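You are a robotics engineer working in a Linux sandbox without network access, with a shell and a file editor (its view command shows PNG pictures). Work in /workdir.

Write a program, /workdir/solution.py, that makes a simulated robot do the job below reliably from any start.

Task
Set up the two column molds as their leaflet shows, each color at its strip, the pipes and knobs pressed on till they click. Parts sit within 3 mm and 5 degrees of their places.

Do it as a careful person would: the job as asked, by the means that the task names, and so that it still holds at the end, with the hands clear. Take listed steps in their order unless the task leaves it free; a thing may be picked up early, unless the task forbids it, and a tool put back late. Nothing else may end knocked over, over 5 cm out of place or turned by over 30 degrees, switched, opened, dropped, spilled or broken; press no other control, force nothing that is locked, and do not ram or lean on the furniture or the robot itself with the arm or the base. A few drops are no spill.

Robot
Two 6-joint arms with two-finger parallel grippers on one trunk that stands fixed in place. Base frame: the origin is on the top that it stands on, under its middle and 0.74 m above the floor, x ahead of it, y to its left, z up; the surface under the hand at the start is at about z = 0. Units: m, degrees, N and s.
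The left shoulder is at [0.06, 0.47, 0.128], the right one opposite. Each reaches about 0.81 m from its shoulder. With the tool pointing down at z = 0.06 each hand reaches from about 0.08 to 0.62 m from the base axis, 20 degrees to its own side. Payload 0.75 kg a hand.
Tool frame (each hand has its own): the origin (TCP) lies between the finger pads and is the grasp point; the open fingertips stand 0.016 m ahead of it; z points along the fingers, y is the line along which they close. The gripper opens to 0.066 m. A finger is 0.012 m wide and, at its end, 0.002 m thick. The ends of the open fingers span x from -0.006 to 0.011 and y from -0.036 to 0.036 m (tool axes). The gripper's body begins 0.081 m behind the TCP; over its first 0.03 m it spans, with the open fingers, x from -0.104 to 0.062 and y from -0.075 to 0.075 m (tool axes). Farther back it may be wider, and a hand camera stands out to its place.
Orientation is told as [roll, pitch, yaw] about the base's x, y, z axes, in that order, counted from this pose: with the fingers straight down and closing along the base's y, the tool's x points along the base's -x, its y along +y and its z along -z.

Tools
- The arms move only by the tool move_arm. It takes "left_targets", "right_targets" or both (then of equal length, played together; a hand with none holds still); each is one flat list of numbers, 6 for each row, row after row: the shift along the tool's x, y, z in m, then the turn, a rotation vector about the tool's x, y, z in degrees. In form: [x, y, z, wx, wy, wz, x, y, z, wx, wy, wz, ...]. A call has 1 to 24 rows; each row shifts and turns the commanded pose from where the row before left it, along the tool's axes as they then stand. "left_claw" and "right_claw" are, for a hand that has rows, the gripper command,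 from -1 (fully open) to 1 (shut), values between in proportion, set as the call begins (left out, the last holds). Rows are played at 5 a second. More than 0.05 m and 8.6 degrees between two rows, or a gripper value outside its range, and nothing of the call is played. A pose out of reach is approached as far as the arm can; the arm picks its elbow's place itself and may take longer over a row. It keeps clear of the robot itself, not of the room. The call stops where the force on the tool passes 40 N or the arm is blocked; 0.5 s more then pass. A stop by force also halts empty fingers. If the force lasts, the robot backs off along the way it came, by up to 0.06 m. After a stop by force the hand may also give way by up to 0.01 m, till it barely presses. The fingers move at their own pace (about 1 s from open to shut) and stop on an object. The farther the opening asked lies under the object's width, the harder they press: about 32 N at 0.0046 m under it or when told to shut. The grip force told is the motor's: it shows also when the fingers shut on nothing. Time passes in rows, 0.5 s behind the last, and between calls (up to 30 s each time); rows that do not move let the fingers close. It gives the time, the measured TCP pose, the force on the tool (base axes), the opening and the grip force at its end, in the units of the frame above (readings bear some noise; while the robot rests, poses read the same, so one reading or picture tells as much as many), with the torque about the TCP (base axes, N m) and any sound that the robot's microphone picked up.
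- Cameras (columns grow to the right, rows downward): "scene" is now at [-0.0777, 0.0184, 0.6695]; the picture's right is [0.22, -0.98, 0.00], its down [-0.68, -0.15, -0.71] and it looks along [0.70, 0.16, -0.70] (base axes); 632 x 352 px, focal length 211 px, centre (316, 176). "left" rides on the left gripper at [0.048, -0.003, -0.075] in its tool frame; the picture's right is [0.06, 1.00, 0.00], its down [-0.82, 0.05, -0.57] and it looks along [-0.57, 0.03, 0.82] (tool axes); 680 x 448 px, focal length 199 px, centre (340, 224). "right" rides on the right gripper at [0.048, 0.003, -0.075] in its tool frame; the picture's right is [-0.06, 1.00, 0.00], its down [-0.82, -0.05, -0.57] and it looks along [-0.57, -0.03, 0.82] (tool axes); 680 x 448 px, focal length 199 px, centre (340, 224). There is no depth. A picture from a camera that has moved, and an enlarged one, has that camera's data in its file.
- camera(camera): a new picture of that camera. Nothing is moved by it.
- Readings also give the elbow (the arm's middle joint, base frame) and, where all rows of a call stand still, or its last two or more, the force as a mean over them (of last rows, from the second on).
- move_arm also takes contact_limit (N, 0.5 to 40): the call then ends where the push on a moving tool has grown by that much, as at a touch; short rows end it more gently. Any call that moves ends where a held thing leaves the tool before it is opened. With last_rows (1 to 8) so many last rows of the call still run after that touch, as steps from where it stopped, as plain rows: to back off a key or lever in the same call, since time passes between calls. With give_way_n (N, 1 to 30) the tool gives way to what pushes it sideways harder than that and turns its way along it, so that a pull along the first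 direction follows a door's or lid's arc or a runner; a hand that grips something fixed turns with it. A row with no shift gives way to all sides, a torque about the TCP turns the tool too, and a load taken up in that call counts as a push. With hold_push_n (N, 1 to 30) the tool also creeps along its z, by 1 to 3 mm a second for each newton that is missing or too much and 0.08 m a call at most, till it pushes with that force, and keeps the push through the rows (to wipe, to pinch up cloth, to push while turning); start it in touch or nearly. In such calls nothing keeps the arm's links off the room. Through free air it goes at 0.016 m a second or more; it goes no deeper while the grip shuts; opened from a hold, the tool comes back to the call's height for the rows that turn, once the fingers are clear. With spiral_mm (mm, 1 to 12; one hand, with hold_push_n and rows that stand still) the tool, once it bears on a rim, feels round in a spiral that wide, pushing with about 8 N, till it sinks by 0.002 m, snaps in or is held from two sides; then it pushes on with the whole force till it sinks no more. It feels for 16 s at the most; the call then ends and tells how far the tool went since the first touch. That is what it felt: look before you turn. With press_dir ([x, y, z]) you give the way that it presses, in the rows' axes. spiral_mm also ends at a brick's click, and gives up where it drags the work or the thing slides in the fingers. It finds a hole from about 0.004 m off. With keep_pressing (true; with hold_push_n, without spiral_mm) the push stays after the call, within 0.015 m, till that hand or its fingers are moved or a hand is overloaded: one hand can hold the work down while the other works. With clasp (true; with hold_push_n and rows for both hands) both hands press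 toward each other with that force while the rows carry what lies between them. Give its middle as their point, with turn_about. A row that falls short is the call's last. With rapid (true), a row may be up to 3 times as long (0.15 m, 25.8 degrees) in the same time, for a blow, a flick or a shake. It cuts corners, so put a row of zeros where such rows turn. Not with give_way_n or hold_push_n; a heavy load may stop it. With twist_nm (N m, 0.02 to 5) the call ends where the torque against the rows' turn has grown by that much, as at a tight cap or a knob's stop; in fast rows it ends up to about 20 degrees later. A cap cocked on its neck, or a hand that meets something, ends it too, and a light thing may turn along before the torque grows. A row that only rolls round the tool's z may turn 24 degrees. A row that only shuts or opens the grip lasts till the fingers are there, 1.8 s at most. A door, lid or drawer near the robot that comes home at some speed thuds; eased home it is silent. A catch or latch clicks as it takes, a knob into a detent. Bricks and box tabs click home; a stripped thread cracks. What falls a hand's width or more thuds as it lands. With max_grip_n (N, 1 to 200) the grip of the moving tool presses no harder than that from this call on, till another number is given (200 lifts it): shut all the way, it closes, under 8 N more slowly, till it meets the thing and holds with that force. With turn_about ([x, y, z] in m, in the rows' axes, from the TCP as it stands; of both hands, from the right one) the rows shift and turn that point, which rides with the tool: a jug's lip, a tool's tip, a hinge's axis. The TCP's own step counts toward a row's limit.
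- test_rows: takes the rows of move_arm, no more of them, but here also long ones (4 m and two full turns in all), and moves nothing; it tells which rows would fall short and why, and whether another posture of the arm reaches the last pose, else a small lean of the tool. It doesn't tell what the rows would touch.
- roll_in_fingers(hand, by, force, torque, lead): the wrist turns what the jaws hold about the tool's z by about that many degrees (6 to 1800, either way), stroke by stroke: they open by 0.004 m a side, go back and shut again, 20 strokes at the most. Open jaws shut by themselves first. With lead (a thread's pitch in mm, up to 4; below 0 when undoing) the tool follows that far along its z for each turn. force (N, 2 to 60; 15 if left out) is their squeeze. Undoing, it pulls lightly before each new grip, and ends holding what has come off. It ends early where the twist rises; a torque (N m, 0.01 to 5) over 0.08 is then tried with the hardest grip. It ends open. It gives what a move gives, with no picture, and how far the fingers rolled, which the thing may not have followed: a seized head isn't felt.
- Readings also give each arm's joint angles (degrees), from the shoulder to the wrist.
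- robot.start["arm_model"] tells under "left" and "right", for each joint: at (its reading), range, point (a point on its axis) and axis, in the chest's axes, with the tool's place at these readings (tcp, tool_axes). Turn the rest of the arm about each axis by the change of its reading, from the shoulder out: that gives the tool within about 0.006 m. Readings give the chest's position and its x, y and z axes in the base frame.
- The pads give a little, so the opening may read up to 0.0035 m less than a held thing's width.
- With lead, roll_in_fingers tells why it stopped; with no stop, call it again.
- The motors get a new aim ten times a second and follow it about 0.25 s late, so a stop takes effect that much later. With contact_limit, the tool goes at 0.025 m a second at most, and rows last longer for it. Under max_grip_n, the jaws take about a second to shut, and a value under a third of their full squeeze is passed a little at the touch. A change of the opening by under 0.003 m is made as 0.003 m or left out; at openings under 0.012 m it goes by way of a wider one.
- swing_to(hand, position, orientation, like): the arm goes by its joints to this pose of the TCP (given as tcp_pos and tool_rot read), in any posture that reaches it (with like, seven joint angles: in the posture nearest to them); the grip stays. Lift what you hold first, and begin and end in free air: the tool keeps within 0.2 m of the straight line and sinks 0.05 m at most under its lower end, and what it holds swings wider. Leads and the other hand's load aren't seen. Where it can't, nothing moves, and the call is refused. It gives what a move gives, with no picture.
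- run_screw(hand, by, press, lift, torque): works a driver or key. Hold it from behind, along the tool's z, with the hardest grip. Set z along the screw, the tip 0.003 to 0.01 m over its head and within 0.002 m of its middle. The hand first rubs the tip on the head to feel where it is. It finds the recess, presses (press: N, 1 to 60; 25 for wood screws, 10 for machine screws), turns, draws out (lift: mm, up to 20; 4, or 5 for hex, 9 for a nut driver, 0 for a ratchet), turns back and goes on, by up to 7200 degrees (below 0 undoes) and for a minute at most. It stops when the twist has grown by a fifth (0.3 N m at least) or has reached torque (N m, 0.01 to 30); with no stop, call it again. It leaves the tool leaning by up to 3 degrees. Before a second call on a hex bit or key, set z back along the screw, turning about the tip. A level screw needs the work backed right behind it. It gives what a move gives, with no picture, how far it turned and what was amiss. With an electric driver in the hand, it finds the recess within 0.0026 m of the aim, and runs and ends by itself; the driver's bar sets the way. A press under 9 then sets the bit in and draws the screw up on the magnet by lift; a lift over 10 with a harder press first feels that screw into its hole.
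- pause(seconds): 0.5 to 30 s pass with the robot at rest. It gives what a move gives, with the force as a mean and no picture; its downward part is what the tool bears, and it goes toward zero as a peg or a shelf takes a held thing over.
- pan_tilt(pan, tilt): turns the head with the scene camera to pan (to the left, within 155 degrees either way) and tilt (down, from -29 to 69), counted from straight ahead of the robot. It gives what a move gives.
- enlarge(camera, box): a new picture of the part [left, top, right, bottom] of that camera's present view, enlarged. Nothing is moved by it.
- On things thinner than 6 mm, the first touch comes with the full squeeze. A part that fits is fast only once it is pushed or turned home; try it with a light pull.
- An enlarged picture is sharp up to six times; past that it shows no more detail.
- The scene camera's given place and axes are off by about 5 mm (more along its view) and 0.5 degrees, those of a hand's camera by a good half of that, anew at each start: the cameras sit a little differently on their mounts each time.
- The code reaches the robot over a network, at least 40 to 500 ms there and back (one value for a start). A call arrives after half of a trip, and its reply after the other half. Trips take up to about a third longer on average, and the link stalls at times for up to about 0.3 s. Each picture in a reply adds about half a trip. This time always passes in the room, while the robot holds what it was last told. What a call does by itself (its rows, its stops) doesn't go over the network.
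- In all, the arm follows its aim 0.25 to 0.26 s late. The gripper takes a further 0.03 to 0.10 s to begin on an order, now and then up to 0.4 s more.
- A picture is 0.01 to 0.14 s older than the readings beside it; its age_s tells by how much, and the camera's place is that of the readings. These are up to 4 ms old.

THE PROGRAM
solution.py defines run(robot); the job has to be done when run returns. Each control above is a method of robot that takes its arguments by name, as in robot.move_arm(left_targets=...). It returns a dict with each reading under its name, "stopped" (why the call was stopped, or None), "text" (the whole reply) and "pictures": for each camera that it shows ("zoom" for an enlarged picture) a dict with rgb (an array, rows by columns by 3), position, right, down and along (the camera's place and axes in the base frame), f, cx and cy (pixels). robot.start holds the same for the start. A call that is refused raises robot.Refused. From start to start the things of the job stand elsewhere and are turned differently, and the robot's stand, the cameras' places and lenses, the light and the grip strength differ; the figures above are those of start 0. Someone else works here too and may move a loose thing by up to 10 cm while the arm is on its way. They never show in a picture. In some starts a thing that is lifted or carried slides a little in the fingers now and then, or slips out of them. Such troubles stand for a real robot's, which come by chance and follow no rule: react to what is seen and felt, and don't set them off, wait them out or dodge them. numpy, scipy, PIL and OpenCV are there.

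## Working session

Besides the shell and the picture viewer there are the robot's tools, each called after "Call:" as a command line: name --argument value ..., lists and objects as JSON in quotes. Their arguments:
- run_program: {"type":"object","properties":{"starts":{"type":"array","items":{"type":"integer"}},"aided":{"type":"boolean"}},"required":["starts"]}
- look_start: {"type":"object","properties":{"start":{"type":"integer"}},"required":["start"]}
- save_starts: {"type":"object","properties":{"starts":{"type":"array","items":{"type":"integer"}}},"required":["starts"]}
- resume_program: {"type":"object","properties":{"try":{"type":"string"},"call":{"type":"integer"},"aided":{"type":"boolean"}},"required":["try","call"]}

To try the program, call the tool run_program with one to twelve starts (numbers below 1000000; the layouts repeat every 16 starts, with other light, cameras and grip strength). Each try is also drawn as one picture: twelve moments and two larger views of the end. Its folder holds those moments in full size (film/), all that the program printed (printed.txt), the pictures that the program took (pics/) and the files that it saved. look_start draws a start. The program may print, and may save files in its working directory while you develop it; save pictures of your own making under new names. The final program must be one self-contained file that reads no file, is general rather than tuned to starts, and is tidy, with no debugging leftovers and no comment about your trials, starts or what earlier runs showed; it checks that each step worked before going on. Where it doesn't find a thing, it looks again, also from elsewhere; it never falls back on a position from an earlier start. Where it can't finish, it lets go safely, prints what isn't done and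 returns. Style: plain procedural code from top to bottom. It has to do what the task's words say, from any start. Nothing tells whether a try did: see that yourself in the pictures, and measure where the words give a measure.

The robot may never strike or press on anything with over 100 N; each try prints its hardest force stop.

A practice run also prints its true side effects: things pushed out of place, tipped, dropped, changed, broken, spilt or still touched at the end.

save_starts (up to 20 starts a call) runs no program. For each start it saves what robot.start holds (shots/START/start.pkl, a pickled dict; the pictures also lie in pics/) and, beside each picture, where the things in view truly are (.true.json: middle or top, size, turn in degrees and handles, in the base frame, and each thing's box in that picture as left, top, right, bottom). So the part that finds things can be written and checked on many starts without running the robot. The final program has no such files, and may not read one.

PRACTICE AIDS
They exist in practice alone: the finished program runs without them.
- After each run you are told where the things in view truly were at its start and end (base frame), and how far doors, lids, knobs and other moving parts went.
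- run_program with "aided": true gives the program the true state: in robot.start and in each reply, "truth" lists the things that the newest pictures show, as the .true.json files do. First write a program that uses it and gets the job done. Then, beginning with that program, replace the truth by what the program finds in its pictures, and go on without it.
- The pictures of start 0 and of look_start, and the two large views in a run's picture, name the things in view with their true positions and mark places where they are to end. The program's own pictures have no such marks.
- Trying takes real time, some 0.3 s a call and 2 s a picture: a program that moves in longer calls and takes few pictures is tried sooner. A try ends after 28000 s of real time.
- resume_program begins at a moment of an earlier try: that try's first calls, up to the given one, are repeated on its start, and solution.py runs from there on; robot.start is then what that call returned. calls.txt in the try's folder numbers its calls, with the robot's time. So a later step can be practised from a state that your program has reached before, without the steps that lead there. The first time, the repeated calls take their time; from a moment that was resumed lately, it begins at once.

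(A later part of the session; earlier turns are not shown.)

```bash
cd /workdir && cat src/p5*.py
```

```text
# ---------------------------------------------------------------- keeping clear


def distance_to(points, bodies):
    """Distance from each point to the nearest of the bodies, taken as solid; below zero inside."""
    nearest = np.ones(points.shape[:-1])
    for body in bodies:
        local = (points - body.T[:3, 3]) @ body.T[:3, :3]
        if body.kind in ("stand", "bar"):
            size = surface(body.kind).max(0)
            pieces = [np.abs(local - UP * size[2] / 2) - size * [1, 1, 0.5]]
        else:
            cylinders = {"cup": [(CUP_RADIUS, CUP_HEIGHT)], "pipe": [(PIPE_RADIUS, PIPE_LENGTH)], "knob": [(KNOB_RADIUS, KNOB_HEIGHT)],
                         "screen": [(DISC_RADIUS, DISC_HEIGHT), (ROD_RADIUS + 0.002, ROD_LENGTH)]}[body.kind]
            radial = np.hypot(local[..., 0], local[..., 1])
            pieces = [np.stack([radial - radius, np.abs(local[..., 2] - height / 2) - height / 2], -1) for radius, height in cylinders]
        for beyond in pieces:
            nearest = np.minimum(nearest, length(np.maximum(beyond, 0)) + np.minimum(beyond.max(-1), 0))
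    return nearest


def box_points(low, high):
    """Points on the edges and faces of a box."""
    axes = [np.linspace(a, b, int((b - a) / 0.018) + 2) for a, b in zip(low, high)]
    points = np.array(list(product(*axes)))
    return points[((points == low) | (points == high)).any(1)]


@lru_cache(maxsize=16)
def hand_points(opening):
    """Points of the fingers, and of the rest of the hand, in tool axes."""
    finger = np.vstack([FINGER[:4] + share * (FINGER[4:] - FINGER[:4]) for share in (0, 0.15, 0.3, 0.5, 0.75, 1)])
    bulk = [box_points(*box) for box in (FINGER_RAIL, *HAND_BOXES)] + on_both_fingers(box_corners(*FINGER_CARRIAGE), opening)
    return np.vstack(on_both_fingers(finger, opening)), np.vstack(bulk)


def distance_to_room(points):
    """Distance from each point to the leaflets, the wall, the head's pole and what else lies on the table."""
    x, y, z = np.moveaxis(points, -1, 0)
    cells = [np.clip(((axis - grid[0]) / GRID_STEP + 0.5).astype(int), 0, len(grid) - 1) for axis, grid in ((x, GRID_X), (y, GRID_Y))]
    return np.min([np.hypot(world.clutter[cells[0], cells[1]], np.maximum(z - CLUTTER_HEIGHT, 0)),
                   np.maximum(before_backdrop(points), z - LEAFLET_HEIGHT), world.wall - 0.01 - y, np.hypot(x, y) - 0.05], 0)


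def distance_to_link(points, start, end):
    start, way = start[:, None], (end - start)[:, None]
    share = np.clip(((points - start) * way).sum(-1) / (way * way).sum(-1), 0, 1)
    return length(points - start - share[..., None] * way)


def clearance(arm, q, opening, bodies, target=None, load=None):
    """The least room that the arm has at each of the joint angles q; load is a held part's points in tool axes.

    At a target the fingers are guided by sight: they may touch it, and their room counts threefold.
    """
    T, joints, _ = chain(arm, q + arm.offsets)
    T, (shoulder, _, elbow, wrist, _, _) = arm.correction @ T, carry(arm.correction, joints)
    fingers, bulk = (carry(T, points) for points in hand_points(round(opening, 3)))
    shares = np.linspace(0, 1, 7)[:, None]
    links = np.concatenate([elbow[:, None] + shares * (wrist - elbow)[:, None],
                            wrist[:, None] + 0.06 * shares[::3] * T[:, None, :3, 2]], 1)
    hand = bulk if load is None else np.concatenate([bulk, carry(T, load)], 1)

    def room(points, obstacles):
        return np.min([distance_to(points, obstacles), distance_to_room(points), points[..., 2]], (0, 2))

    rooms = [room(fingers, bodies) * (3 if target else 1), room(hand, bodies + [target] * bool(target)) - 0.002,
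             room(links, bodies) - 0.045]
    rooms.append(distance_to_link(hand, elbow, wrist + 0.2 * (elbow - wrist)).min(1) - 0.03)
    rooms.append(distance_to_link(hand, shoulder - 0.1 * UP, elbow).min(1) - 0.07)
    parked = world.arms["left" if arm.side == "right" else "right"].shoulder[1]
    rooms.append(np.abs(hand[..., 1] - parked).min(1) - 0.1)
    return np.min(rooms, 0)


def known_bodies(without=None):
    """The stand and all parts whose place is known and that are not in a hand."""
    held = [arm.held for arm in world.arms.values()]
    return [body for body in [world.stand, *world.parts]
            if body.T is not None and body is not without and not any(body is part for part in held)]


def load_of(arm):
    return None if arm.held is None else carry(arm.in_hand, surface(arm.held.kind))


def route(arm, goal):
    """Joint angles to pass through on a clear way to goal, found by growing a tree from each end."""
    bodies, load, ends = known_bodies(), load_of(arm), np.array([arm.q, goal])
    at_ends = clearance(arm, ends, arm.opening, bodies, load=load)
    scale = np.array([0.5, 0.5, 0.4, 0.25, 0.25, 0.12])

    def clear(start, end):
        q = np.linspace(start, end, int(length((end - start) * scale) / 0.015) + 2)
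        needed = np.minimum(0.03, (at_ends - 0.003 + 0.15 * length((q[:, None] - ends) * scale)).min(1))
        return all(np.all(clearance(arm, q[i::4], arm.opening, bodies, load=load) > needed[i::4]) for i in range(min(4, len(q))))

    trees = [[[arm.q]], [[goal]]]
    path = [arm.q, goal] if clear(arm.q, goal) else None
    for attempt in range(600):
        if path:
            break
        mine, other = trees[attempt % 2], trees[1 - attempt % 2]
        if attempt < 80:
            raised = ends[0] + world.random.random() * (ends[1] - ends[0]) - np.array([0, 12, 8, 0, 0, 0]) * DEG
            q = np.clip(raised + world.random.normal(size=6) * 10 * DEG, JOINT_LOW, JOINT_HIGH)
        else:
            q = world.random.uniform(JOINT_LOW, JOINT_HIGH)
        branch = min(mine, key=lambda nodes: length((nodes[-1] - q) * scale))
        q = branch[-1] + (q - branch[-1]) * min(1.0, 0.15 / length((q - branch[-1]) * scale))
        if clear(branch[-1], q):
            mine.append(branch + [q])
            facing = min(other, key=lambda nodes: length((nodes[-1] - q) * scale))
            if clear(q, facing[-1]):
                path = (mine[-1] + facing[::-1])[::1 - 2 * (attempt % 2)]
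    if not path:
        raise Trouble("no clear way for the arm")
    short, at = [], 0
    while at < len(path) - 1:
        at = next(i for i in range(len(path) - 1, at, -1) if i == at + 1 or clear(path[at], path[i]))
        short.append(path[at])
    return short


def travel(arm, goal):
    """Takes the arm through free air to the joint angles goal."""
    if np.isnan(goal).any():
        raise Trouble("a pose is out of reach")
    arm.correction = arm.mounting
    stops = [arm.q] + route(arm, goal)
    slowing = goal + (stops[-2] - goal) * min(0.5, 2 * DEG / (np.abs(stops[-2] - goal).max() + 1e-9))
    aims = [aim_for(arm, q, q) for q in stops[1:-1]] + [aim_for(arm, q, stops[-2]) for q in (slowing, (slowing + 3 * goal) / 4, goal)]
    arrived = drive(arm, aims, 0.04 if arm.held is None else 0.03)
    miss = twist_between(tool_pose(arm), tool_pose(arm, goal))
    note("  travel", len(stops) - 1, miss[:3] / DEG, miss[3:] * 1000)  #D
    if not arrived or length(miss[:3]) > 6 * DEG or length(miss[3:]) > 0.02:
        raise Trouble("the arm was stopped on its way")


# ---------------------------------------------------------------- choosing grasps


def turns_about_axis(kind):
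    """The turns after which a part fits its place just the same."""
    return pose(R=spin(2, np.arange(0, 360, 180 if kind == "bar" else 15) * DEG))


def grasps_for(kind, askew):
    """Tool poses in a part's frame: turned about its axis (first index) and tilted from it (second).

    The bar may also be taken askew, with the hand leaning away from what stands beside it.
    """
    hold, tilts = HOLDS[kind], np.arange(-142.5, 143, 7.5)
    grasps = []
    for roll in (0, -8, 8, -15, 15) if askew and kind == "bar" else (0,):
        R = turns_about_axis(kind)[:, None, :3, :3] @ spin(2, 90 * DEG) @ spin(1, tilts * DEG) @ spin(0, roll * DEG) @ TOOL_DOWN
        grasps.append(pose((hold.height + 0.00015 * abs(roll)) * UP - R @ [PINCH_X, 0, hold.depth], R))
    return np.concatenate(grasps), tilts


def way_out(tool):
    """The direction nearest to upward in which open fingers leave what lies between them."""
    return unit(UP - tool[..., :3, 1] * tool[..., 2:3, 1])


def pose_costs(arm, tools, opening, target, lift):
    """How awkward it is to come down by lift to each tool pose; infinite where it can't be done."""
    stages = np.array([joints_for(arm, shifted(tools, share * lift * way_out(tools))) for share in (0, 0.4, 1)])
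    usable = ~np.isnan(stages).any((0, -1)) & (tools[..., 2, 2] < -0.4) & (np.abs(tools[..., 2, 1]) < 0.45)
    costs = np.full(usable.shape, np.inf)
    if usable.any():
        q = stages[:, usable]
        bodies = known_bodies(world.part)
        room = np.min([clearance(arm, stage, opening, bodies, target) for stage in q], 0)
        margin = np.minimum(q - JOINT_LOW, JOINT_HIGH - q).min(0)
        awkward = 4 * ramp(room, 0.02, 0.005) ** 2 + 2 * (ramp(margin, 10 * DEG, 0) ** 2).sum(-1)
        awkward += 0.4 * q[0, :, 3] ** 2 + 0.1 * q[0, :, 5] ** 2 + 6 * tools[usable][:, 2, 1] ** 2
        costs[usable] = np.where((room > 0.006) & (margin.min(-1) > 0), awkward, np.inf)
    return costs


def plan_move(kind, start, goal, lift, askew=False):
    """The best arm and grasp that take a part from start and set it down at goal, or None."""
    hold, (grasps, tilts) = HOLDS[kind], grasps_for(kind, askew)
    opening, best = hold.width + 2 * hold.spare, None
    for arm in world.arms.values():
        taking = pose_costs(arm, start @ grasps, opening, new_body(kind, start), HOVER)
        if np.isfinite(taking).any():
            setting = pose_costs(arm, goal @ grasps, opening, new_body(kind, goal), lift).min(0)
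            costs = taking + setting + ((np.abs(tilts) - hold.tilt) / 25) ** 2 + 0.5 * (not arm.sightings)
            index = np.unravel_index(costs.argmin(), costs.shape)
            if np.isfinite(costs[index]) and (best is None or costs[index] < best.cost):
                best = Record(arm=arm, grasp=grasps[index], cost=costs[index], opening=opening, goal=goal)
    return best


def free_places():
    """Places on the table with much room around them, the nearest to the stand first."""
    places = TABLE[::8, ::8].reshape(-1, 3)
    places = places[(places[:, 0] > 0.14) & (np.abs(places[:, 1] - 0.1) < 0.35)] + 0.01 * UP
    room = np.minimum(distance_to(places, known_bodies(world.part)), distance_to_room(places))
    order = np.argsort(0.25 * length(places - world.stand.T[:3, 3]) - np.minimum(room, 0.09))
    return [places[i] * [1, 1, 0] for i in order if room[i] > 0.04]


def lies_free(kind, T):
    points = carry(T, surface(kind))
    return min(distance_to(points, known_bodies(world.part)).min(), distance_to_room(points).min()) > 0.015


def plan_relay(part, goal, lift):
    """The best move of a part to another place or side on the table from which it can be taken to goal, or None."""
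    best = None
    for place in free_places()[:36:3]:
        for rest in rest_poses(part.kind):
            for turn in [0] if looks_same_turned(part.kind, rest) else (0, 90):
                halfway = pose(place, spin(2, turn * DEG)) @ rest
                first = lies_free(part.kind, halfway) and plan_move(part.kind, part.T, halfway, HOVER, askew=True)
                second = first and plan_move(part.kind, halfway, goal, lift)
                if second and (best is None or first.cost + second.cost < best.cost):
                    best = first
                    best.cost += second.cost
        if best is not None and best.cost < 6:
            break
    return best
```

```bash
cd /workdir && cat src/p6*.py
```

```text
# ---------------------------------------------------------------- looking with the head


def take_view(camera, T, points=None, spare=0.01):
    """A picture from a camera at the pose T, enlarged to the points and spare room around them."""
    if points is None:
        return new_view(world.robot.camera(camera=camera)["pictures"][camera], T)
    whole = world.cameras[camera]
    whole.T = T
    pixels, distance = np.clip(project(whole, points), 0, whole.size), length(points - T[:3, 3]).min()
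    low, high = pixels.min(0), pixels.max(0)
    share = max(((high - low + 2 * spare * whole.f / distance) / whole.size).max(), 0.00035 * whole.f / distance, 1 / 6)
    size = whole.size * min(share, 1)
    corner = np.clip((low + high - size) / 2, 0, whole.size - size)
    box = [int(round(x)) for x in (*corner, *(corner + size))]
    return new_view(world.robot.enlarge(camera=camera, box=box)["pictures"]["zoom"], T)


def points_of(*bodies):
    return np.vstack([carry(body.T, surface(body.kind)) for body in bodies])


def turn_head(pan, tilt):
    world.robot.pan_tilt(pan=pan, tilt=tilt)
    world.head_as_read = camera_pose(world.robot.camera(camera="scene")["pictures"]["scene"])


def head_view(points=None, spare=0.01):
    return take_view("scene", world.head_as_read @ world.head_error, points, spare)


def search(body, overview, look=head_view):
    """Finds a body on the table: tries the places that have its colour, close up. Tells whether it was found.

    A body that is not found keeps its last pose, since it may be hidden there.
    """
    known, best = known_bodies(body), Record(evidence=0, merit=0, T=body.T)
    least = 0.4 if body.T is None else 0.5
    untried = [body.T] * (body.T is not None) + guesses(overview, body.kind, body.colour, known)[:9]
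    while untried and best.merit < 0.55:
        place = middle_of(new_body(body.kind, untried[0]))
        near = [length(middle_of(new_body(body.kind, T)) - place) < 0.02 for T in untried]
        rivals, untried = list(compress(untried, near)), list(compress(untried, np.logical_not(near)))
        view = look(points_of(*(new_body(body.kind, T) for T in rivals)), 0.02)
        for body.T in rivals:
            swing = 180 * DEG if body.kind == "screen" else 12 * DEG
            merit = fit_on_table(view, body, known, 0.012, swing, 0.004 if body is world.stand else 0.001)
            merit -= 0.15 * sum(is_like(body.T, T) for T in body.refuted)
            usual = abs(body.T[2, 2] - rest_poses(body.kind)[0][2, 2]) < 0.1
            evidence = (merit - least) * body.shown / view.f * (1 if usual or body.fell else 0.4)
            note("search", body.kind, body.colour, middle_of(body), lean(body.T) / DEG, merit, body.support, evidence * 1000)  #D
            if evidence > best.evidence and distance_to(points_of(body), known).min() > -0.004:
                best = Record(evidence=evidence, merit=merit, T=body.T)
                keep("search", view, [body], known)  #D
    body.T = best.T
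    if best.evidence:
        body.colouring = colour_score(overview, body.kind, body.colour, body.T) * (look is head_view)
    return best.evidence > 0


def is_like(T, other):
    return length(T[:3, 3] - other[:3, 3]) < 0.01 and T[:3, 2] @ other[:3, 2] > 0.95


def find_stand(overview):
    """Finds the stand, takes it as the measure of the head camera's error, and reads the colours of its strips."""
    stand = world.stand
    if not search(stand, overview):
        return False
    view = head_view(points_of(stand), 0.02)
    freedom = loose(view, 0.5 * DEG, 0.005)
    view.T, stand.T = level(stand.T) @ inverse(stand.T) @ view.T, level(stand.T)
    fit([view], [stand], [freedom, loose(stand, [1e-5, 1e-5, 0.1], [0.02, 0.02, 1e-5])])
    world.head_error = inverse(world.head_as_read) @ view.T
    strips = carry(stand.T, colour_marks("stand", None)[1][1]).reshape(2, -1, 3)
    side = np.argmax(sample(view, colour_maps(view)["pink"] - colour_maps(view)["blue"], strips).mean(1)) * 2 - 1
    world.seats = {"pink": side * SEAT_OFFSET, "blue": -side * SEAT_OFFSET}
    note("stand", stand.T[:3, 3], stand.support, twist_between(pose(), world.head_error), world.seats)  #D
    return True


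def follow_stand(overview):
    """Checks that the stand is where it was; if not, finds it and shifts what is built on it. Tells whether it was seen."""
    stand, before = world.stand, world.stand.T
    built = [(part, inverse(before) @ part.T) for part in world.parts if part.placed]
    view = head_view(points_of(stand), 0.02)
    fit([view], [stand], [loose(stand, [1e-5, 1e-5, 0.02], [0.003, 0.003, 1e-5])], known_bodies(stand))
    note("follow", twist_between(before, stand.T), stand.support)  #D
    seen = stand.support > 0.7
    if not seen:
        stand.T = before
        for part, _ in built:
            part.T = None
        seen = search(stand, overview)
    shift = length(points_of(stand) - carry(before, surface("stand"))).max()
    stand.T = level(stand.T) if shift > 0.002 else before
    for part, T in built:
        part.T = stand.T @ T
    if shift > 0.005:
        for arm in world.arms.values():
            arm.sightings = []
    return seen


def level(T):
    """The nearest pose flat on the table."""
    return pose(T[:3, 3] * [1, 1, 0], spin(2, np.arctan2(T[1, 0], T[0, 0])))


def survey(needed=()):
    """With the arms aside, brings the places of the stand and the loose parts up to date.

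    Looks again with the head turned otherwise, and then with the hands, until one of the needed parts is found.
    """
    for arm in world.arms.values():
        park(arm)
    area, stand_seen = box_corners([0.03, -0.3, 0], [0.66, 0.58, 0]), False
    for direction in HEAD_DIRECTIONS:
        if direction != world.head_direction:
            world.head_direction = direction
            turn_head(*direction)
        whole, overview = head_view(), head_view(area)
        if world.stand.T is None:
            map_surroundings(whole, [])
            if not find_stand(overview):
                continue
            whole.T = overview.T = world.head_as_read @ world.head_error
        elif not follow_stand(overview):
            continue
        stand_seen = True
        lying = [part for part in world.parts if not part.placed and not any(arm.held is part for arm in world.arms.values())]
        for part in lying:
            if part.T is not None and colour_score(overview, part.kind, part.colour, part.T) < part.colouring - 0.15:
                note("lost", part.kind, part.colour, colour_score(overview, part.kind, part.colour, part.T), part.colouring)  #D
                search(part, overview)
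        for part in lying:
            if part.T is None:
                search(part, overview)
        map_surroundings(whole, known_bodies())
        keep("overview", overview, known_bodies())  #D
        if not needed or any(part.T is not None for part in needed):
            return
    if not stand_seen:
        raise Trouble("the stand can't be seen")
    search_by_hand(needed)


def is_parked(arm):
    return np.abs(arm.q - PARKED).max() < 5 * DEG


def park(arm):
    if not is_parked(arm):
        travel(arm, PARKED)


# ---------------------------------------------------------------- looking with a hand


def hand_view(arm, points=None, spare=0.01):
    view = take_view(arm.side, tool_pose(arm) @ arm.lens, points, spare)
    view.riders = [(new_body("fingers", None, opening=arm.opening), inverse(arm.lens))]
    if arm.held is not None:
        view.riders.append((arm.held, inverse(arm.lens) @ arm.in_hand))
    return view


def measure_lens(arm, picture):
    """Finds the hand camera's true place from the outline of the fingers in its picture."""
    fingers = new_body("fingers", pose(UP), opening=arm.opening)
    view = new_view(picture, fingers.T @ arm.lens)
    light = np.exp(view.tones[..., :1] - np.percentile(view.tones[..., 0], 80))
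    view.tones = (np.clip(light, 0.33, 0.6) * [4, 0, 0]).astype(np.float32)
    freedom = loose(view, 0.1 * DEG, 0.004)
    view.T = shifted(view.T, -view.T[:3, :2] @ best_shift(view, [fingers], 20)[0] * 0.1 / view.f)
    fit([view], [fingers], [freedom])
    note("lens", arm.side, twist_between(freedom.start, view.T) * 1000, fingers.support)  #D
    if fingers.support > 0.6:
        arm.lens, arm.lens_doubt = inverse(fingers.T) @ view.T, 0.0007
    arm.lens_guess = arm.lens


def calibrate(arm):
    """Fits the joints' offsets, the arm's mounting and its camera's place to all sightings of the stand."""
    q, seen, weights = (np.array(column) for column in zip(*arm.sightings))
    spread = np.r_[np.full(6, 2.5 * DEG), np.full(3, 0.3 * DEG), 0.01, 0.01, 0.004, np.full(3, 0.3 * DEG), np.full(3, arm.lens_doubt)]

    def model(x):
        x = x * spread
        return x[:6], nudged(pose(arm.shoulder), x[6:12]) @ pose(-arm.shoulder), nudged(arm.lens_guess, x[12:])

    def misses(x):
        offsets, mounting, lens = model(x)
        T = mounting @ chain(arm, q + offsets)[0] @ lens
        turns = Rotation.from_matrix(seen[:, :3, :3] @ np.swapaxes(T[:, :3, :3], 1, 2)).as_rotvec()
        scaled = (weights @ np.c_[turns, seen[:, :3, 3] - T[:, :3, 3]][..., None]).ravel()
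        return np.r_[scaled / (1 + (scaled / 3) ** 2) ** 0.25, x]

    result = least_squares(misses, np.zeros(18), method="lm")
    arm.offsets, arm.mounting, arm.lens = model(result.x)
    arm.correction = arm.mounting
    note("calibrated", arm.side, len(q), result.x[:9] * spread[:9] / DEG, result.x[9:12] * spread[9:12] * 1000, result.x[12:15] * spread[12:15] / DEG, result.x[15:] * spread[15:] * 1000, np.sqrt(np.mean(result.fun**2)))  #D


def sight_stand(arm, view, turn=0.4 * DEG, shift=0.002, parts=()):
    """Finds a hand camera's true pose from the stand, and on the way refits the given (part, turn, shift).

    Tells whether the stand was made out.
    """
    stand, start = world.stand, view.T
    bodies = [stand] + [part for part, _, _ in parts]
    others = [body for body in known_bodies() if not any(body is own for own in bodies)]
    free = [loose(view, turn, shift)] + [loose(*entry) for entry in parts]
    reach = 3 * turn + 2 * shift / length(stand.T[:3, 3] - start[:3, 3])
    turn_view_onto(view, bodies, min(int(reach * view.f) + 1, 60), others)
    information = fit([view], bodies, free, others, sigmas=(6, 4, 2.5, 1.5, 1, 1) if turn > DEG else (3, 2, 1.5, 1, 1))
    note("sight", twist_between(start, view.T)[:3] / DEG, twist_between(start, view.T)[3:] * 1000, [(b.kind, b.shown, b.support) for b in bodies])  #D
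    keep("sight", view, bodies, others)  #D
    if stand.support < 0.5 or stand.shown < 30:
        for entry in free:
            entry.thing.T = entry.start
        return False
    information[:6, :6] -= 0.99 * free[0].weight
    doubt = np.linalg.inv(information)[:6, :6] + np.diag(np.r_[np.full(3, 0.15 * DEG), np.full(3, 0.0007)] ** 2)
    view.sighting = (arm.q, view.T, np.linalg.cholesky(np.linalg.inv(doubt)).T)
    arm.correction = view.T @ inverse(tool_pose(arm) @ arm.lens) @ arm.correction
    return True


def lookouts(arm, points, near, far, room):
    """Many joint angles from which the hand's camera sees the points past the fingers, from near to far away."""
    q = world.random.uniform(JOINT_LOW + 5 * DEG, JOINT_HIGH - 5 * DEG, (150000, 6))
    T = arm.mounting @ chain(arm, q + arm.offsets)[0] @ arm.lens
    seen = (points - T[:, None, :3, 3]) @ T[:, :3, :3]
    across, down = np.moveaxis(seen[..., :2] / np.maximum(seen[..., 2:], 1e-3), 2, 0)
    sight = points.mean(0) - T[:, :3, 3]
    good = np.all((np.abs(across) < 1.1) & (down > -0.95) & (down < -0.15), 1) & (unit(sight)[:, 2] < -0.65)
    q = q[good & (length(sight) > near) & (length(sight) < far) & (np.abs(q[:, 3]) < 70 * DEG)][:400]
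    return q[clearance(arm, q, arm.opening, known_bodies(), load=load_of(arm)) > room] if len(q) else q


def learn_arm(arm):
    """Calibrates an arm by looking at the stand from several sides."""
    corners = carry(world.stand.T, box_corners([-0.04, -0.09, STAND_HEIGHT], [0.04, 0.09, STAND_HEIGHT])[::2])
    choices = lookouts(arm, corners, 0.17, 0.33, 0.05)
    visited = []
    while len(arm.sightings) < 6:
        if len(visited) == 12 or not len(choices):
            arm.sightings = []
            raise Trouble("the hand's camera can't make out the stand")
        if visited:
            q = choices[length((choices[:, None] - visited) * [3, 1.5, 1.5, 1, 1, 0.6]).min(1).argmax()]
        else:
            q = choices[length((choices - np.median(choices, 0)) * [1, 1, 1, 2, 1, 1]).argmin()]
        visited.append(q)
        travel(arm, q)
        rough = len(arm.sightings) >= 3 or sight_stand(arm, hand_view(arm), 4 * DEG, 0.01)
        view = hand_view(arm, corners, 0.02)
        if rough and sight_stand(arm, view, 0.95 * DEG, 0.005):
            arm.sightings.append(view.sighting)
            calibrate(arm)


def search_by_hand(needed):
    """Looks for one of the needed parts with the hands' cameras, over one patch of the table after the other."""
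    for ahead, aside in product((0.11, -0.14), (0, 0.24, -0.24)):
        patch = world.stand.T[:3, 3] + [ahead, aside, 0]
        arm = world.arms["left" if patch[1] > 0 else "right"]
        if not arm.sightings:
            learn_arm(arm)
        choices = lookouts(arm, patch[None], 0.22, 0.35, 0.04)
        if len(choices):
            travel(arm, choices[np.argmax(unit(tool_pose(arm, choices)[:, :3, 3] - patch)[:, 2])])
            overview = hand_view(arm)
            found = any(search(part, overview, partial(hand_view, arm)) for part in needed)
            park(arm)
            if found:
                return
    raise Trouble("it can't be found")
```

```bash
cd /workdir && cat src/p7*.py src/p8*.py; cat dev/tail.py dev/build.sh dev/sum.sh
```

```text
# ---------------------------------------------------------------- fine motion


def glide(arm, goal, pace=0.012, touching=False, **options):
    """Moves the tool along a straight line to the pose goal; with a contact limit, as far as that lets it."""
    start = tool_pose(arm)
    way = twist_between(start, goal)
    count = int(length(way[3:]) / pace) + 1
    q = joints_for(arm, np.array([nudged(start, way * (i + 1) / count) for i in range(count)]))
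    if np.isnan(q).any():
        raise Trouble("a pose is out of reach")
    arrived = drive(arm, [aim_for(arm, now, last) for now, last in zip(q, [arm.q, *q])], pace + 0.004, touching, **options)
    note("  glide", twist_between(tool_pose(arm), goal)[:3] / DEG, twist_between(tool_pose(arm), goal)[3:] * 1000)  #D
    if not arrived and not options:
        raise Trouble("the hand met something")


def steer(arm, offset, goal, gap, tolerance, turn_tolerance=3 * DEG):
    """Brings the frame that rides at offset on the tool to gap above goal.

    It is lined up so that lowering the shoulder alone, which disturbs the other joints least, lands it on goal.
    Returns the sideways miss of that landing.
    """
    weights = 1 / np.array([1.2 * DEG, 1.2 * DEG, turn_tolerance / 2, 0.0002, 0.0002, 0.0002])
    reluctance = np.diag(1 / (np.array([3, 100, 0.6, 0.8, 1, 2]) * DEG))
    for attempt in range(12):
        T = tool_pose(arm) @ offset
        J, error = jacobian(arm, arm.q, T[:3, 3]), twist_between(T, goal)
        left = error - J[:, 1] * error[5] / J[5, 1]
        miss, height = length(left[3:5]), -error[5]
        note("  steer", left[:3] / DEG, left[3:5] * 1000, height * 1000)  #D
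        level = length(left[:2]) < 1.3 * DEG * (1 + attempt / 5) and abs(left[2]) < turn_tolerance
        if (miss < tolerance * (1 + attempt / 5) and level and abs(height - gap) < 0.0025) or attempt == 11:
            return miss
        step = np.linalg.lstsq(np.vstack([J * weights[:, None], reluctance]), np.r_[error * weights, np.zeros(6)], rcond=None)[0]
        step[1] += gap / J[5, 1]
        step[1] *= abs(step[1] * J[5, 1]) > 0.002
        step *= np.abs(step) > 0.04 * DEG
        drive(arm, [np.where(step, aim_for(arm, arm.q + 0.85 * step), arm.aim)], pace=0.006)


def lower_shoulder(arm, offset, height):
    """Lowers the frame at offset towards this height by the shoulder alone. Returns where it got to."""
    T = tool_pose(arm) @ offset
    q = arm.q + np.eye(6)[1] * (height - T[2, 3]) / jacobian(arm, arm.q, T[:3, 3])[5, 1]
    drive(arm, [np.where(np.arange(6) == 1, aim_for(arm, q), arm.aim)], pace=0.003, touching=True)
    return (tool_pose(arm) @ offset)[2, 3]


def press(arm, offset, goal, force):
    """Pushes the frame at offset straight down with about this force, in line with goal. Returns its height."""
    T = tool_pose(arm) @ offset
    q = joints_for(arm, shifted(goal, UP * (T[2, 3] - goal[2, 3])) @ inverse(offset))
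    q = arm.q if np.isnan(q).any() else q
    torque, (sag, play) = -force * jacobian(arm, arm.q, T[:3, 3])[5], lag_at(arm, q)
    drive(arm, [q + sag + torque / STIFFNESS + play * np.clip(torque, -1, 1)], pace=0.004, touching=True)
    note("  press", force, twist_between(goal, tool_pose(arm) @ offset)[:3] / DEG, twist_between(goal, tool_pose(arm) @ offset)[3:] * 1000, arm.force, world.clicked)  #D
    return (tool_pose(arm) @ offset)[2, 3]


def back_off(arm):
    """Draws the fingers away from what is between them, or lifts what they hold clear, as far as the arm reaches."""
    tool, distance = tool_pose(arm), HOVER
    if arm.held is not None:
        while distance < 0.14 and distance_to(carry(tool, load_of(arm)) + distance * UP, known_bodies()).min() < 0.008:
            distance += 0.02
    for share in (1, 0.85, 0.7, 0.4):
        goal = shifted(tool, share * distance * way_out(tool))
        if not np.isnan(joints_for(arm, goal)).any():
            return glide(arm, goal, 0.008)


# ---------------------------------------------------------------- picking up


def look_at_loose(arm, part, reach):
    """Refits a part on the table in the hand's picture."""
    before, others = part.T, known_bodies(part)
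    view = hand_view(arm, points_of(part), reach + 0.01)
    fit_on_table(view, part, others, reach, 3 * DEG, give=0.002)
    note("look", part.kind, twist_between(before, part.T)[:3] / DEG, twist_between(before, part.T)[3:] * 1000, part.support, part.shown)  #D
    keep("look", view, [part], others)  #D
    if part.shown < 20 or part.support < HOLDS[part.kind].support - 0.05 * len(part.refuted):
        part.T = None
        part.refuted.append(before)
        raise Trouble("it was not where it had been seen")


def look_in_hand(arm, view=None):
    """Measures how the held part sits between the fingers, where it may have slid or swung."""
    part, tool, before = arm.held, tool_pose(arm), arm.in_hand
    part.T = tool @ before
    view = view or hand_view(arm, points_of(part), 0.015)
    pinch = pose([PINCH_X, 0, HOLDS[part.kind].depth])
    swings, x, z = (grid.ravel() for grid in np.meshgrid(np.arange(-12, 12.1, 1.5) * DEG, *[np.linspace(-0.009, 0.009, 19)] * 2))
    poses = tool @ pinch @ pose(np.c_[x, 0 * x, z], spin(1, swings)) @ inverse(pinch) @ before
    fits, others = [], known_bodies()
    for bonus, part.T in ((0.05, part.T), (0, poses[edge_scores(view, part, poses, others).argmax()])):
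        fit([view], [part], [loose(part, np.array([1, 3, 2]) * DEG, 0.002, tool[:3, :3])], others, sigmas=(2.5, 1.5, 1, 1))
        fits.append((part.support + bonus, part.T))
    part.support, part.T = max(fits, key=lambda entry: entry[0])
    arm.in_hand = inverse(tool) @ part.T
    note("in hand", part.kind, twist_between(before, arm.in_hand)[:3] / DEG, twist_between(before, arm.in_hand)[3:] * 1000, [f[0] for f in fits], part.shown, arm.opening)  #D
    keep("hand", view, [part])  #D


def pick_up(part, plan):
    """Takes a part by the planned grasp, guided by the hand's camera, and lifts it."""
    arm, hold = plan.arm, HOLDS[part.kind]

    def grasp(gap):
        return shifted(part.T @ plan.grasp, gap * way_out(part.T @ plan.grasp))

    set_grip(arm, plan.opening)
    travel(arm, joints_for(arm, grasp(HOVER)))
    look_at_loose(arm, part, 0.012)
    glide(arm, grasp(0.028))
    look_at_loose(arm, part, 0.005)
    steer(arm, pose(), grasp(0.022), 0.002, 0.0015, 1.5 * DEG)
    glide(arm, grasp(0.005), 0.006)
    look_at_loose(arm, part, 0.004)
    steer(arm, pose(), grasp(0), 0, 0.0012, 1.5 * DEG)
    arm.in_hand = inverse(tool_pose(arm)) @ part.T
    set_grip(arm, 0, hold.force)
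    note("gripped", arm.opening, twist_between(inverse(plan.grasp), arm.in_hand)[:3] / DEG, twist_between(inverse(plan.grasp), arm.in_hand)[3:] * 1000)  #D
    if not holds(arm, part):
        set_grip(arm, plan.opening)
        part.colouring = np.inf
        raise Trouble("the fingers missed it")
    arm.in_hand[1, 3] -= carry(arm.in_hand, hold.height * UP)[1]
    arm.held, arm.tries, part.origin, part.refuted = part, 0, part.T, []
    back_off(arm)
    look_in_hand(arm)


# ---------------------------------------------------------------- setting down


def stage(arm, goal, lift, slant=0.0):
    """Carries the held part to lift above goal, turned as suits the arm. Returns that turn, in the part's frame.

    A slant about the pinch lets one edge dip into a hole first, which then guides the rest like a funnel.
    """
    part, hold = arm.held, HOLDS[arm.held.kind]
    pinch = pose(R=spin(2, np.arctan2(-arm.in_hand[1, 0], arm.in_hand[1, 1])))
    slants = [pinch @ pose([-0.011 * angle, 0, 0], spin(1, angle)) @ inverse(pinch) for angle in {slant, -slant}]
    turns = np.concatenate([turns_about_axis(part.kind) @ T for T in slants])
    tools = goal @ turns @ inverse(arm.in_hand)
    costs = pose_costs(arm, shifted(tools, 0.004 * UP), hold.width + 2 * hold.spare, new_body(part.kind, goal), lift - 0.004)
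    if not np.isfinite(costs.min()):
        raise Trouble("it can't be set down as it is held")
    travel(arm, joints_for(arm, shifted(tools[costs.argmin()], lift * UP)))
    return turns[costs.argmin()]


def release(arm):
    """Takes the strain off and opens the fingers."""
    part, hold = arm.held, HOLDS[arm.held.kind]
    drive(arm, [aim_for(arm, arm.q)], pace=0.004, touching=True)
    part.T, part.colouring, arm.held = tool_pose(arm) @ arm.in_hand, np.inf, None
    set_grip(arm, hold.width + 2 * hold.spare, hold.force)


def set_down(arm, goal):
    """Sets the held part on the table."""
    part = arm.held
    goal = goal @ stage(arm, goal, HOVER)
    look_in_hand(arm)
    glide(arm, shifted(goal, 0.008 * UP) @ inverse(arm.in_hand))
    steer(arm, arm.in_hand, goal, 0.005, 0.004)
    lower_shoulder(arm, arm.in_hand, goal[2, 3] - 0.004)
    release(arm)
    part.T = goal
    back_off(arm)


def put_aside(arm):
    """Sets the held part on a free place of the table, so that it can be taken anew."""
    part, hold = arm.held, HOLDS[arm.held.kind]
    for place, rest, turn in product(free_places()[:60:2], rest_poses(part.kind), (0, 90, 180, 270)):
        goal = pose(place, spin(2, turn * DEG)) @ rest
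        tools = goal @ turns_about_axis(part.kind) @ inverse(arm.in_hand)
        if lies_free(part.kind, goal) and pose_costs(arm, tools, hold.width + 2 * hold.spare, new_body(part.kind, goal), HOVER).min() < 4:
            return set_down(arm, goal)
    set_down(arm, part.origin)


def part_for(kind, colour):
    """The part of this kind that is placed at the strip of this colour."""
    return next(part for part in world.parts if part.placed and part.kind == kind and part.seat == colour)


def nominal_pose(kind, colour):
    return world.stand.T @ pose([0, world.seats.get(colour, 0), SEATS[kind].height])


def entry_pose(kind, colour):
    """The pose in which a part is about to enter its place, from where the parts below it truly are."""
    T = nominal_pose(kind, colour)
    if kind == "cup":
        return shifted(T, RECESS_DEPTH * UP)
    if kind == "bar":
        tips = [carry(part_for("screen", seat).T, ROD_LENGTH * UP) for seat in sorted(world.seats, key=world.seats.get)]
        along = tips[1] - tips[0]
        return pose(np.mean(tips, 0) - BAR_LUG * UP, spin(2, np.arctan2(-along[0], along[1])))
    below = part_for(SEATS[kind].onto, colour)
    return pose(carry(below.T, surface(below.kind)[:, 2].max() * UP), T[:3, :3])


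def staging_height(kind, colour):
    return entry_pose(kind, colour)[2, 3] - SEATS[kind].height + SEATS[kind].staging


def locate_rod(screen, view):
    """Finds where a screen's rod stands in its pipe, if the view shows its tip from above."""
    nominal, others, eye = nominal_pose("screen", screen.seat), known_bodies(screen), view.T[:3, 3]
    tip = carry(screen.T, ring(ROD_RADIUS, ROD_LENGTH, 1)[:, :3])
    if unit(eye - tip[0])[2] < 0.7 or hidden(tip, eye, blockers(view, others)).any() or not in_frame(view, project(view, tip)).all():
        return
    x, y = (grid.ravel() for grid in np.meshgrid(*[np.linspace(-0.003, 0.003, 25)] * 2))
    poses = shifted(nominal, np.c_[x, y, 0 * x])
    screen.T = poses[(edge_scores(view, screen, poses, others) - np.hypot(x, y) / 0.002).argmax()]
    fit([view], [screen], [loose(screen, 1e-5, [0.0005, 0.0005, 1e-5])], others, sigmas=(1.5, 1, 1))
    note("rod", screen.seat, (screen.T[:3, 3] - nominal[:3, 3]) * 1000, screen.shown, screen.support)  #D
    keep("rod", view, [screen], others)  #D


def look_at_work(arm, newcomer=None):
    """Measures the hand camera's pose, the placed parts and the held part in one picture."""
    built = [part for part in world.parts if part.placed]
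    for part in built:
        if part.kind in ("cup", "pipe"):
            part.T = nominal_pose(part.kind, part.seat)
    if arm.held is not None:
        arm.held.T = tool_pose(arm) @ arm.in_hand
    view = hand_view(arm, points_of(world.stand, *built, *filter(None, [arm.held])))
    slack = [(part, 4 if part is newcomer else 1) for part in built if part.kind != "screen"]
    if not sight_stand(arm, view, parts=[(part, [1e-3, 1e-3, 0.004 * k], [0.0004 * k, 0.0004 * k, 0.0001]) for part, k in slack]):
        raise Trouble("the stand was not where it had been seen")
    if arm.held is not None:
        look_in_hand(arm, view)
        view.riders[1] = (arm.held, inverse(arm.lens) @ arm.in_hand)
    for part in built:
        if part.kind == "screen":
            locate_rod(part, view)


def enter(arm, colour, turn):
    """Lines the held part up over its place and lowers it until it has entered. Returns its pose at the entry.

    If it keeps landing on the rim, it is aimed farther and farther round the measured place.
    """
    kind = arm.held.kind
    for attempt in range(10):
        look_at_work(arm)
        entry = shifted(entry_pose(kind, colour) @ turn, spin(2, 2.4 * attempt) @ [0.0006 * max(attempt - 1, 0) ** 0.5, 0, 0])
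        steer(arm, arm.in_hand, entry, 0.006, 0.0006, (0.4 if kind == "bar" else 5) * DEG)
        if any(lower_shoulder(arm, arm.in_hand, entry[2, 3] - stroke) < entry[2, 3] - 0.003 for stroke in (0.005, 0.008)):
            look_in_hand(arm)
            note("entry", kind, attempt, twist_between(entry, arm.held.T)[:3] / DEG, twist_between(entry, arm.held.T)[3:] * 1000, arm.force)  #D
            if arm.held.T[2, 3] < entry[2, 3] - 0.002 and lean(arm.held.T) < lean(entry) + 3 * DEG:
                return entry
        note("no entry", kind, attempt, twist_between(entry, tool_pose(arm) @ arm.in_hand)[3:] * 1000, arm.force)  #D
        lower_shoulder(arm, arm.in_hand, entry[2, 3] + 0.012)
    raise Trouble("it doesn't go in")


def press_home(arm, final):
    """Presses the held part down, harder and harder, till it clicks."""
    for attempt in range(3):
        for force in PRESS_FORCES:
            if world.clicked:
                return
            if press(arm, arm.in_hand, final, force) < final[2, 3] - 0.005:
                break
        if world.clicked:
            return
        drive(arm, [aim_for(arm, arm.q)], pace=0.004, touching=True)
        look_at_work(arm)
    raise Trouble("it doesn't click")


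def install(arm, colour):
    """Puts the held part into its place, lets go and checks that it sits there."""
    part, seat = arm.held, SEATS[arm.held.kind]
    home = nominal_pose(part.kind, colour)
    arm.tries, world.clicked = arm.tries + 1, False
    turn = stage(arm, home, staging_height(part.kind, colour), seat.slant)
    look_at_work(arm)
    glide(arm, shifted(entry_pose(part.kind, colour) @ turn, 0.01 * UP) @ inverse(arm.in_hand), 0.006)
    world.turn = turn; checkpoint("in", part.kind + str(colour))  #D
    entry = enter(arm, colour, turn)
    final = shifted(entry, UP * (home[2, 3] - entry[2, 3]))
    if entry[2, 3] - final[2, 3] > 0.015:
        glide(arm, shifted(final, 0.005 * UP) @ inverse(arm.in_hand), 0.004, touching=True)
    if part.kind == "screen":
        final = home @ turn
        steer(arm, arm.in_hand, final, 0.004, 0.0006)
    for stroke in (0.001, 0.004):
        if lower_shoulder(arm, arm.in_hand, final[2, 3] - stroke) < final[2, 3] + 0.0015:
            break
    note("lowered", twist_between(final, tool_pose(arm) @ arm.in_hand)[3:] * 1000, arm.force)  #D
    if seat.clicks:
        press_home(arm, final)
    release(arm)
    let_go_at = part.T
    part.T, part.placed, part.seat, part.support = final if part.kind in ("bar", "knob") else home, True, colour, 0.0
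    back_off(arm)
    look_at_work(arm, part)
    note("placed", part.kind, colour, twist_between(home, part.T)[3:] * 1000, lean(part.T) / DEG, part.support)  #D
    if not seat.clicks and (part.support < 0.6 or length(part.T[:3, 3] - home[:3, 3]) > 0.003):
        part.T, part.placed = let_go_at, False
        raise Trouble("it doesn't sit in its place")


# ---------------------------------------------------------------- the job


def begin(robot):
    """Sets up what is known and lifts both hands aside."""
    vars(world).clear()
    vars(world).update(robot=robot, clicked=False, random=np.random.default_rng(0), part=None, seats={},
                       head_error=pose(), head_direction=None, stand=new_body("stand", None))
    world.cameras = {name: new_view(picture, None) for name, picture in robot.start["pictures"].items()}
    world.arms = {side: new_arm(side, robot.start) for side in ("right", "left")}
    world.parts = [new_body(kind, None, colour) for kind, colour in PARTS]
    for arm in world.arms.values():
        measure_lens(arm, robot.start["pictures"][arm.side])
        drive(arm, [arm.aim - np.eye(6)[1] * 12 * DEG, aim_for(arm, PARKED)])


def is_done(kind, colour):
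    return any(part.placed and part.kind == kind and part.seat == colour for part in world.parts)


def advance(kind, colour):
    """Brings a part to its place, or else to where it can be taken there from."""
    choices = [part for part in world.parts if part.kind == kind and not part.placed and part.colour in (colour, "grey", "tan")]
    survey(choices)
    for arm in world.arms.values():
        if arm.held is not None:
            return install(arm, colour) if arm.tries == 1 else put_aside(arm)
    goal, lift = nominal_pose(kind, colour), staging_height(kind, colour)
    for world.part in sorted((part for part in choices if part.T is not None), key=lambda part: length(part.T[:3, 3] - goal[:3, 3])):
        plan = plan_move(kind, world.part.T, goal, lift) or plan_relay(world.part, goal, lift)
        if plan:
            break
    else:
        world.part.T = None
        raise Trouble("it can't be reached")
    note("plan", kind, colour, plan.arm.side, np.arctan2(plan.grasp[2, 0], -plan.grasp[2, 2]) / DEG, plan.cost, plan.goal is goal)  #D
    if not plan.arm.sightings:
        learn_arm(plan.arm)
    pick_up(world.part, plan)
    return install(plan.arm, colour) if plan.goal is goal else set_down(plan.arm, plan.goal)


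def succeeds(action, *arguments):
    """Runs an action and tells whether it went without trouble."""
    try:
        action(*arguments)
    except (Trouble, world.robot.Refused) as trouble:
        print(f"Trouble: {trouble}")
        note("TROUBLE", trouble)  #D
        return False
    return True


def let_go(arm):
    """Lowers what the hand holds till it rests on something, and opens the fingers."""
    tool = tool_pose(arm)
    glide(arm, shifted(tool, -carry(tool, load_of(arm))[:, 2].min() * UP), 0.004, touching=True, contact_limit=8)
    release(arm)
    back_off(arm)


def run(robot):
    begin(robot)
    for kind, colour in STEPS:
        checkpoint(kind, colour)  #D
        for _ in range(ATTEMPTS):
            if not is_done(kind, colour) and not succeeds(advance, kind, colour):
                for arm in world.arms.values():
                    if not is_parked(arm):
                        succeeds(back_off, arm)
        if not is_done(kind, colour):
            break
    for arm in world.arms.values():
        if arm.held is not None and not succeeds(put_aside, arm) and arm.held is not None:
            succeeds(let_go, arm)
        succeeds(park, arm)
    missing = [" ".join(filter(None, (colour, kind))) for kind, colour in STEPS if not is_done(kind, colour)]
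    print("Not done: " + ", ".join(missing) if missing else "Both molds are set up.")


# ======== development only
import pickle as _pk, os as _os, time as _time, traceback as _tb, copy as _copy
_D = Record(n=0, calls=0, t0=_time.time(), clock=0, log=open('log.txt', 'a') if __name__ != 'sol' else None)
def _fmt(a):
    if isinstance(a, (float, np.floating)): return '%.2f' % a if abs(a) >= 0.7 or a == 0 else '%.3f' % a
    if isinstance(a, np.ndarray): return '[' + ' '.join(('%.1f' if np.abs(a).max() > 0.9 else '%.2f' if np.abs(a).max() > 0.6 else '%.3f') % x for x in a.ravel()) + ']'
    if isinstance(a, (list, tuple)): return '(' + ' '.join(map(_fmt, a)) + ')'
    return str(a)
def note(*a):
    _D.log.write('%d ' % _D.calls + ' '.join(map(_fmt, a)) + '\n'); _D.log.flush()
def heard(reply):
    _D.clock = reply.get('clock')
    if reply['stopped']: note('STOPPED', reply['stopped'])
    for l in reply['text'].split('\n'):
        if any(w in l.lower() for w in ('click', 'thud', 'sound', 'heard', 'crack')): note('HEARD', l[:200])
def trace(arm, before, aimed, aim, touching, stopped):
    import json, sys
    with open('drive.jsonl', 'a') as f:
        f.write(json.dumps(dict(call=_D.calls, by=sys._getframe(2).f_code.co_name, side=arm.side, touching=bool(touching), stopped=bool(stopped), opening=arm.opening,
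            held=arm.held and arm.held.kind, force=list(arm.force), clock=_D.clock,
            **{k: [round(float(x), 3) for x in v / DEG] for k, v in dict(before=before, aimed=aimed, aim=aim, q=arm.q, sag=arm.sag, play=arm.play).items()})) + '\n')
def keep(tag, v, bodies, others=()):
    _os.makedirs('v', exist_ok=True)
    B = lambda b: {k: x for k, x in vars(b).items() if k != 'views'}
    d = dict(tag=tag, jpg=cv2.imencode('.png', v.rgb)[1], T=v.T, f=v.f, centre=v.centre, riders=[(B(b), T) for b, T in v.riders], bodies=[B(b) for b in bodies],
             others=[B(b) for b in others], parts=[B(b) for b in world.parts], stand=B(world.stand), truth=getattr(_D, 'truth', None),
             arms={k: dict(q=a.q, lens=a.lens, in_hand=getattr(a, 'in_hand', None), tool=tool_pose(a)) for k, a in world.arms.items()})
    _pk.dump(d, open('v/%04d_%s.pkl' % (_D.calls, tag), 'wb'))
class _Robot:
    def __init__(s, r): s.r = r; s.start = r.start; s.Refused = r.Refused
    def __getattr__(s, k):
        f = getattr(s.r, k)
        def g(*a, **kw):
            _D.calls += 1; r = f(*a, **kw)
            if r.get('truth'): _D.truth = r['truth']
            return r
        return g
def checkpoint(*a):
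    note('==== STEP', a, 'clock', _D.clock, 'real', int(_time.time() - _D.t0))
    d = {k: v for k, v in vars(world).items() if k != 'robot'}
    d['cameras'] = {k: Record(f=v.f, centre=v.centre, size=v.size) for k, v in d['cameras'].items()}
    _pk.dump((d, _D.calls, a), open('cp_%s_%s.pkl' % a, 'wb'))
_run = run
def run(robot):
    global begin, STEPS
    robot = _Robot(robot)
    if RESUME:
        d, _D.calls, a = _pk.load(open(RESUME, 'rb'))
        if 'experiment' in globals():
            vars(world).update(d, robot=robot)
            try: experiment(robot)
            except Exception as e: note('EXC', _tb.format_exc()[-900:]); print('EXC', repr(e))
            return
        STEPS = STEPS[STEPS.index(a):]
        def begin(robot): vars(world).update(d, robot=robot)
    STEPS = STEPS[:NSTEPS]
    try: _run(robot)
    except Exception as e:
        note('EXC', _tb.format_exc()[-900:]); print('EXC', repr(e))
    note('END clock', _D.clock, 'real', int(_time.time() - _D.t0))
#!/bin/bash
# build.sh [nsteps] [checkpoint]   |  build.sh final
cd /workdir
if [ "$1" = final ]; then cat src/p*.py | grep -v '#D$' > solution.py
else (cat src/p*.py dev/tail.py $3; echo "NSTEPS=${1:-99}"; echo "RESUME='${2:+/workdir/$2}'") > solution.py; fi
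python3 -m py_compile solution.py && wc -l solution.py
#!/bin/bash
# sum.sh RUN : one-line-per-event summary
for d in /workdir/runs/$1*; do echo "--- $(basename $d) $(tail -1 $d/log.txt) | $(tail -1 $d/printed.txt | cut -c1-100)"
 awk '/==== STEP/ && !/\(in /{st=$4" "$5} /TROUBLE|EXC|STOPPED|HEARD/ && !/heard: snap/{print "   ",st,substr($0,1,170)} /no entry/{n[st]++} / plan .*False/{r=r" "st} END{s="";for(k in n)s=s" "k":"n[k]; if(s!=""||r!="")print "    misses"s" relays"r}' $d/log.txt; done
```

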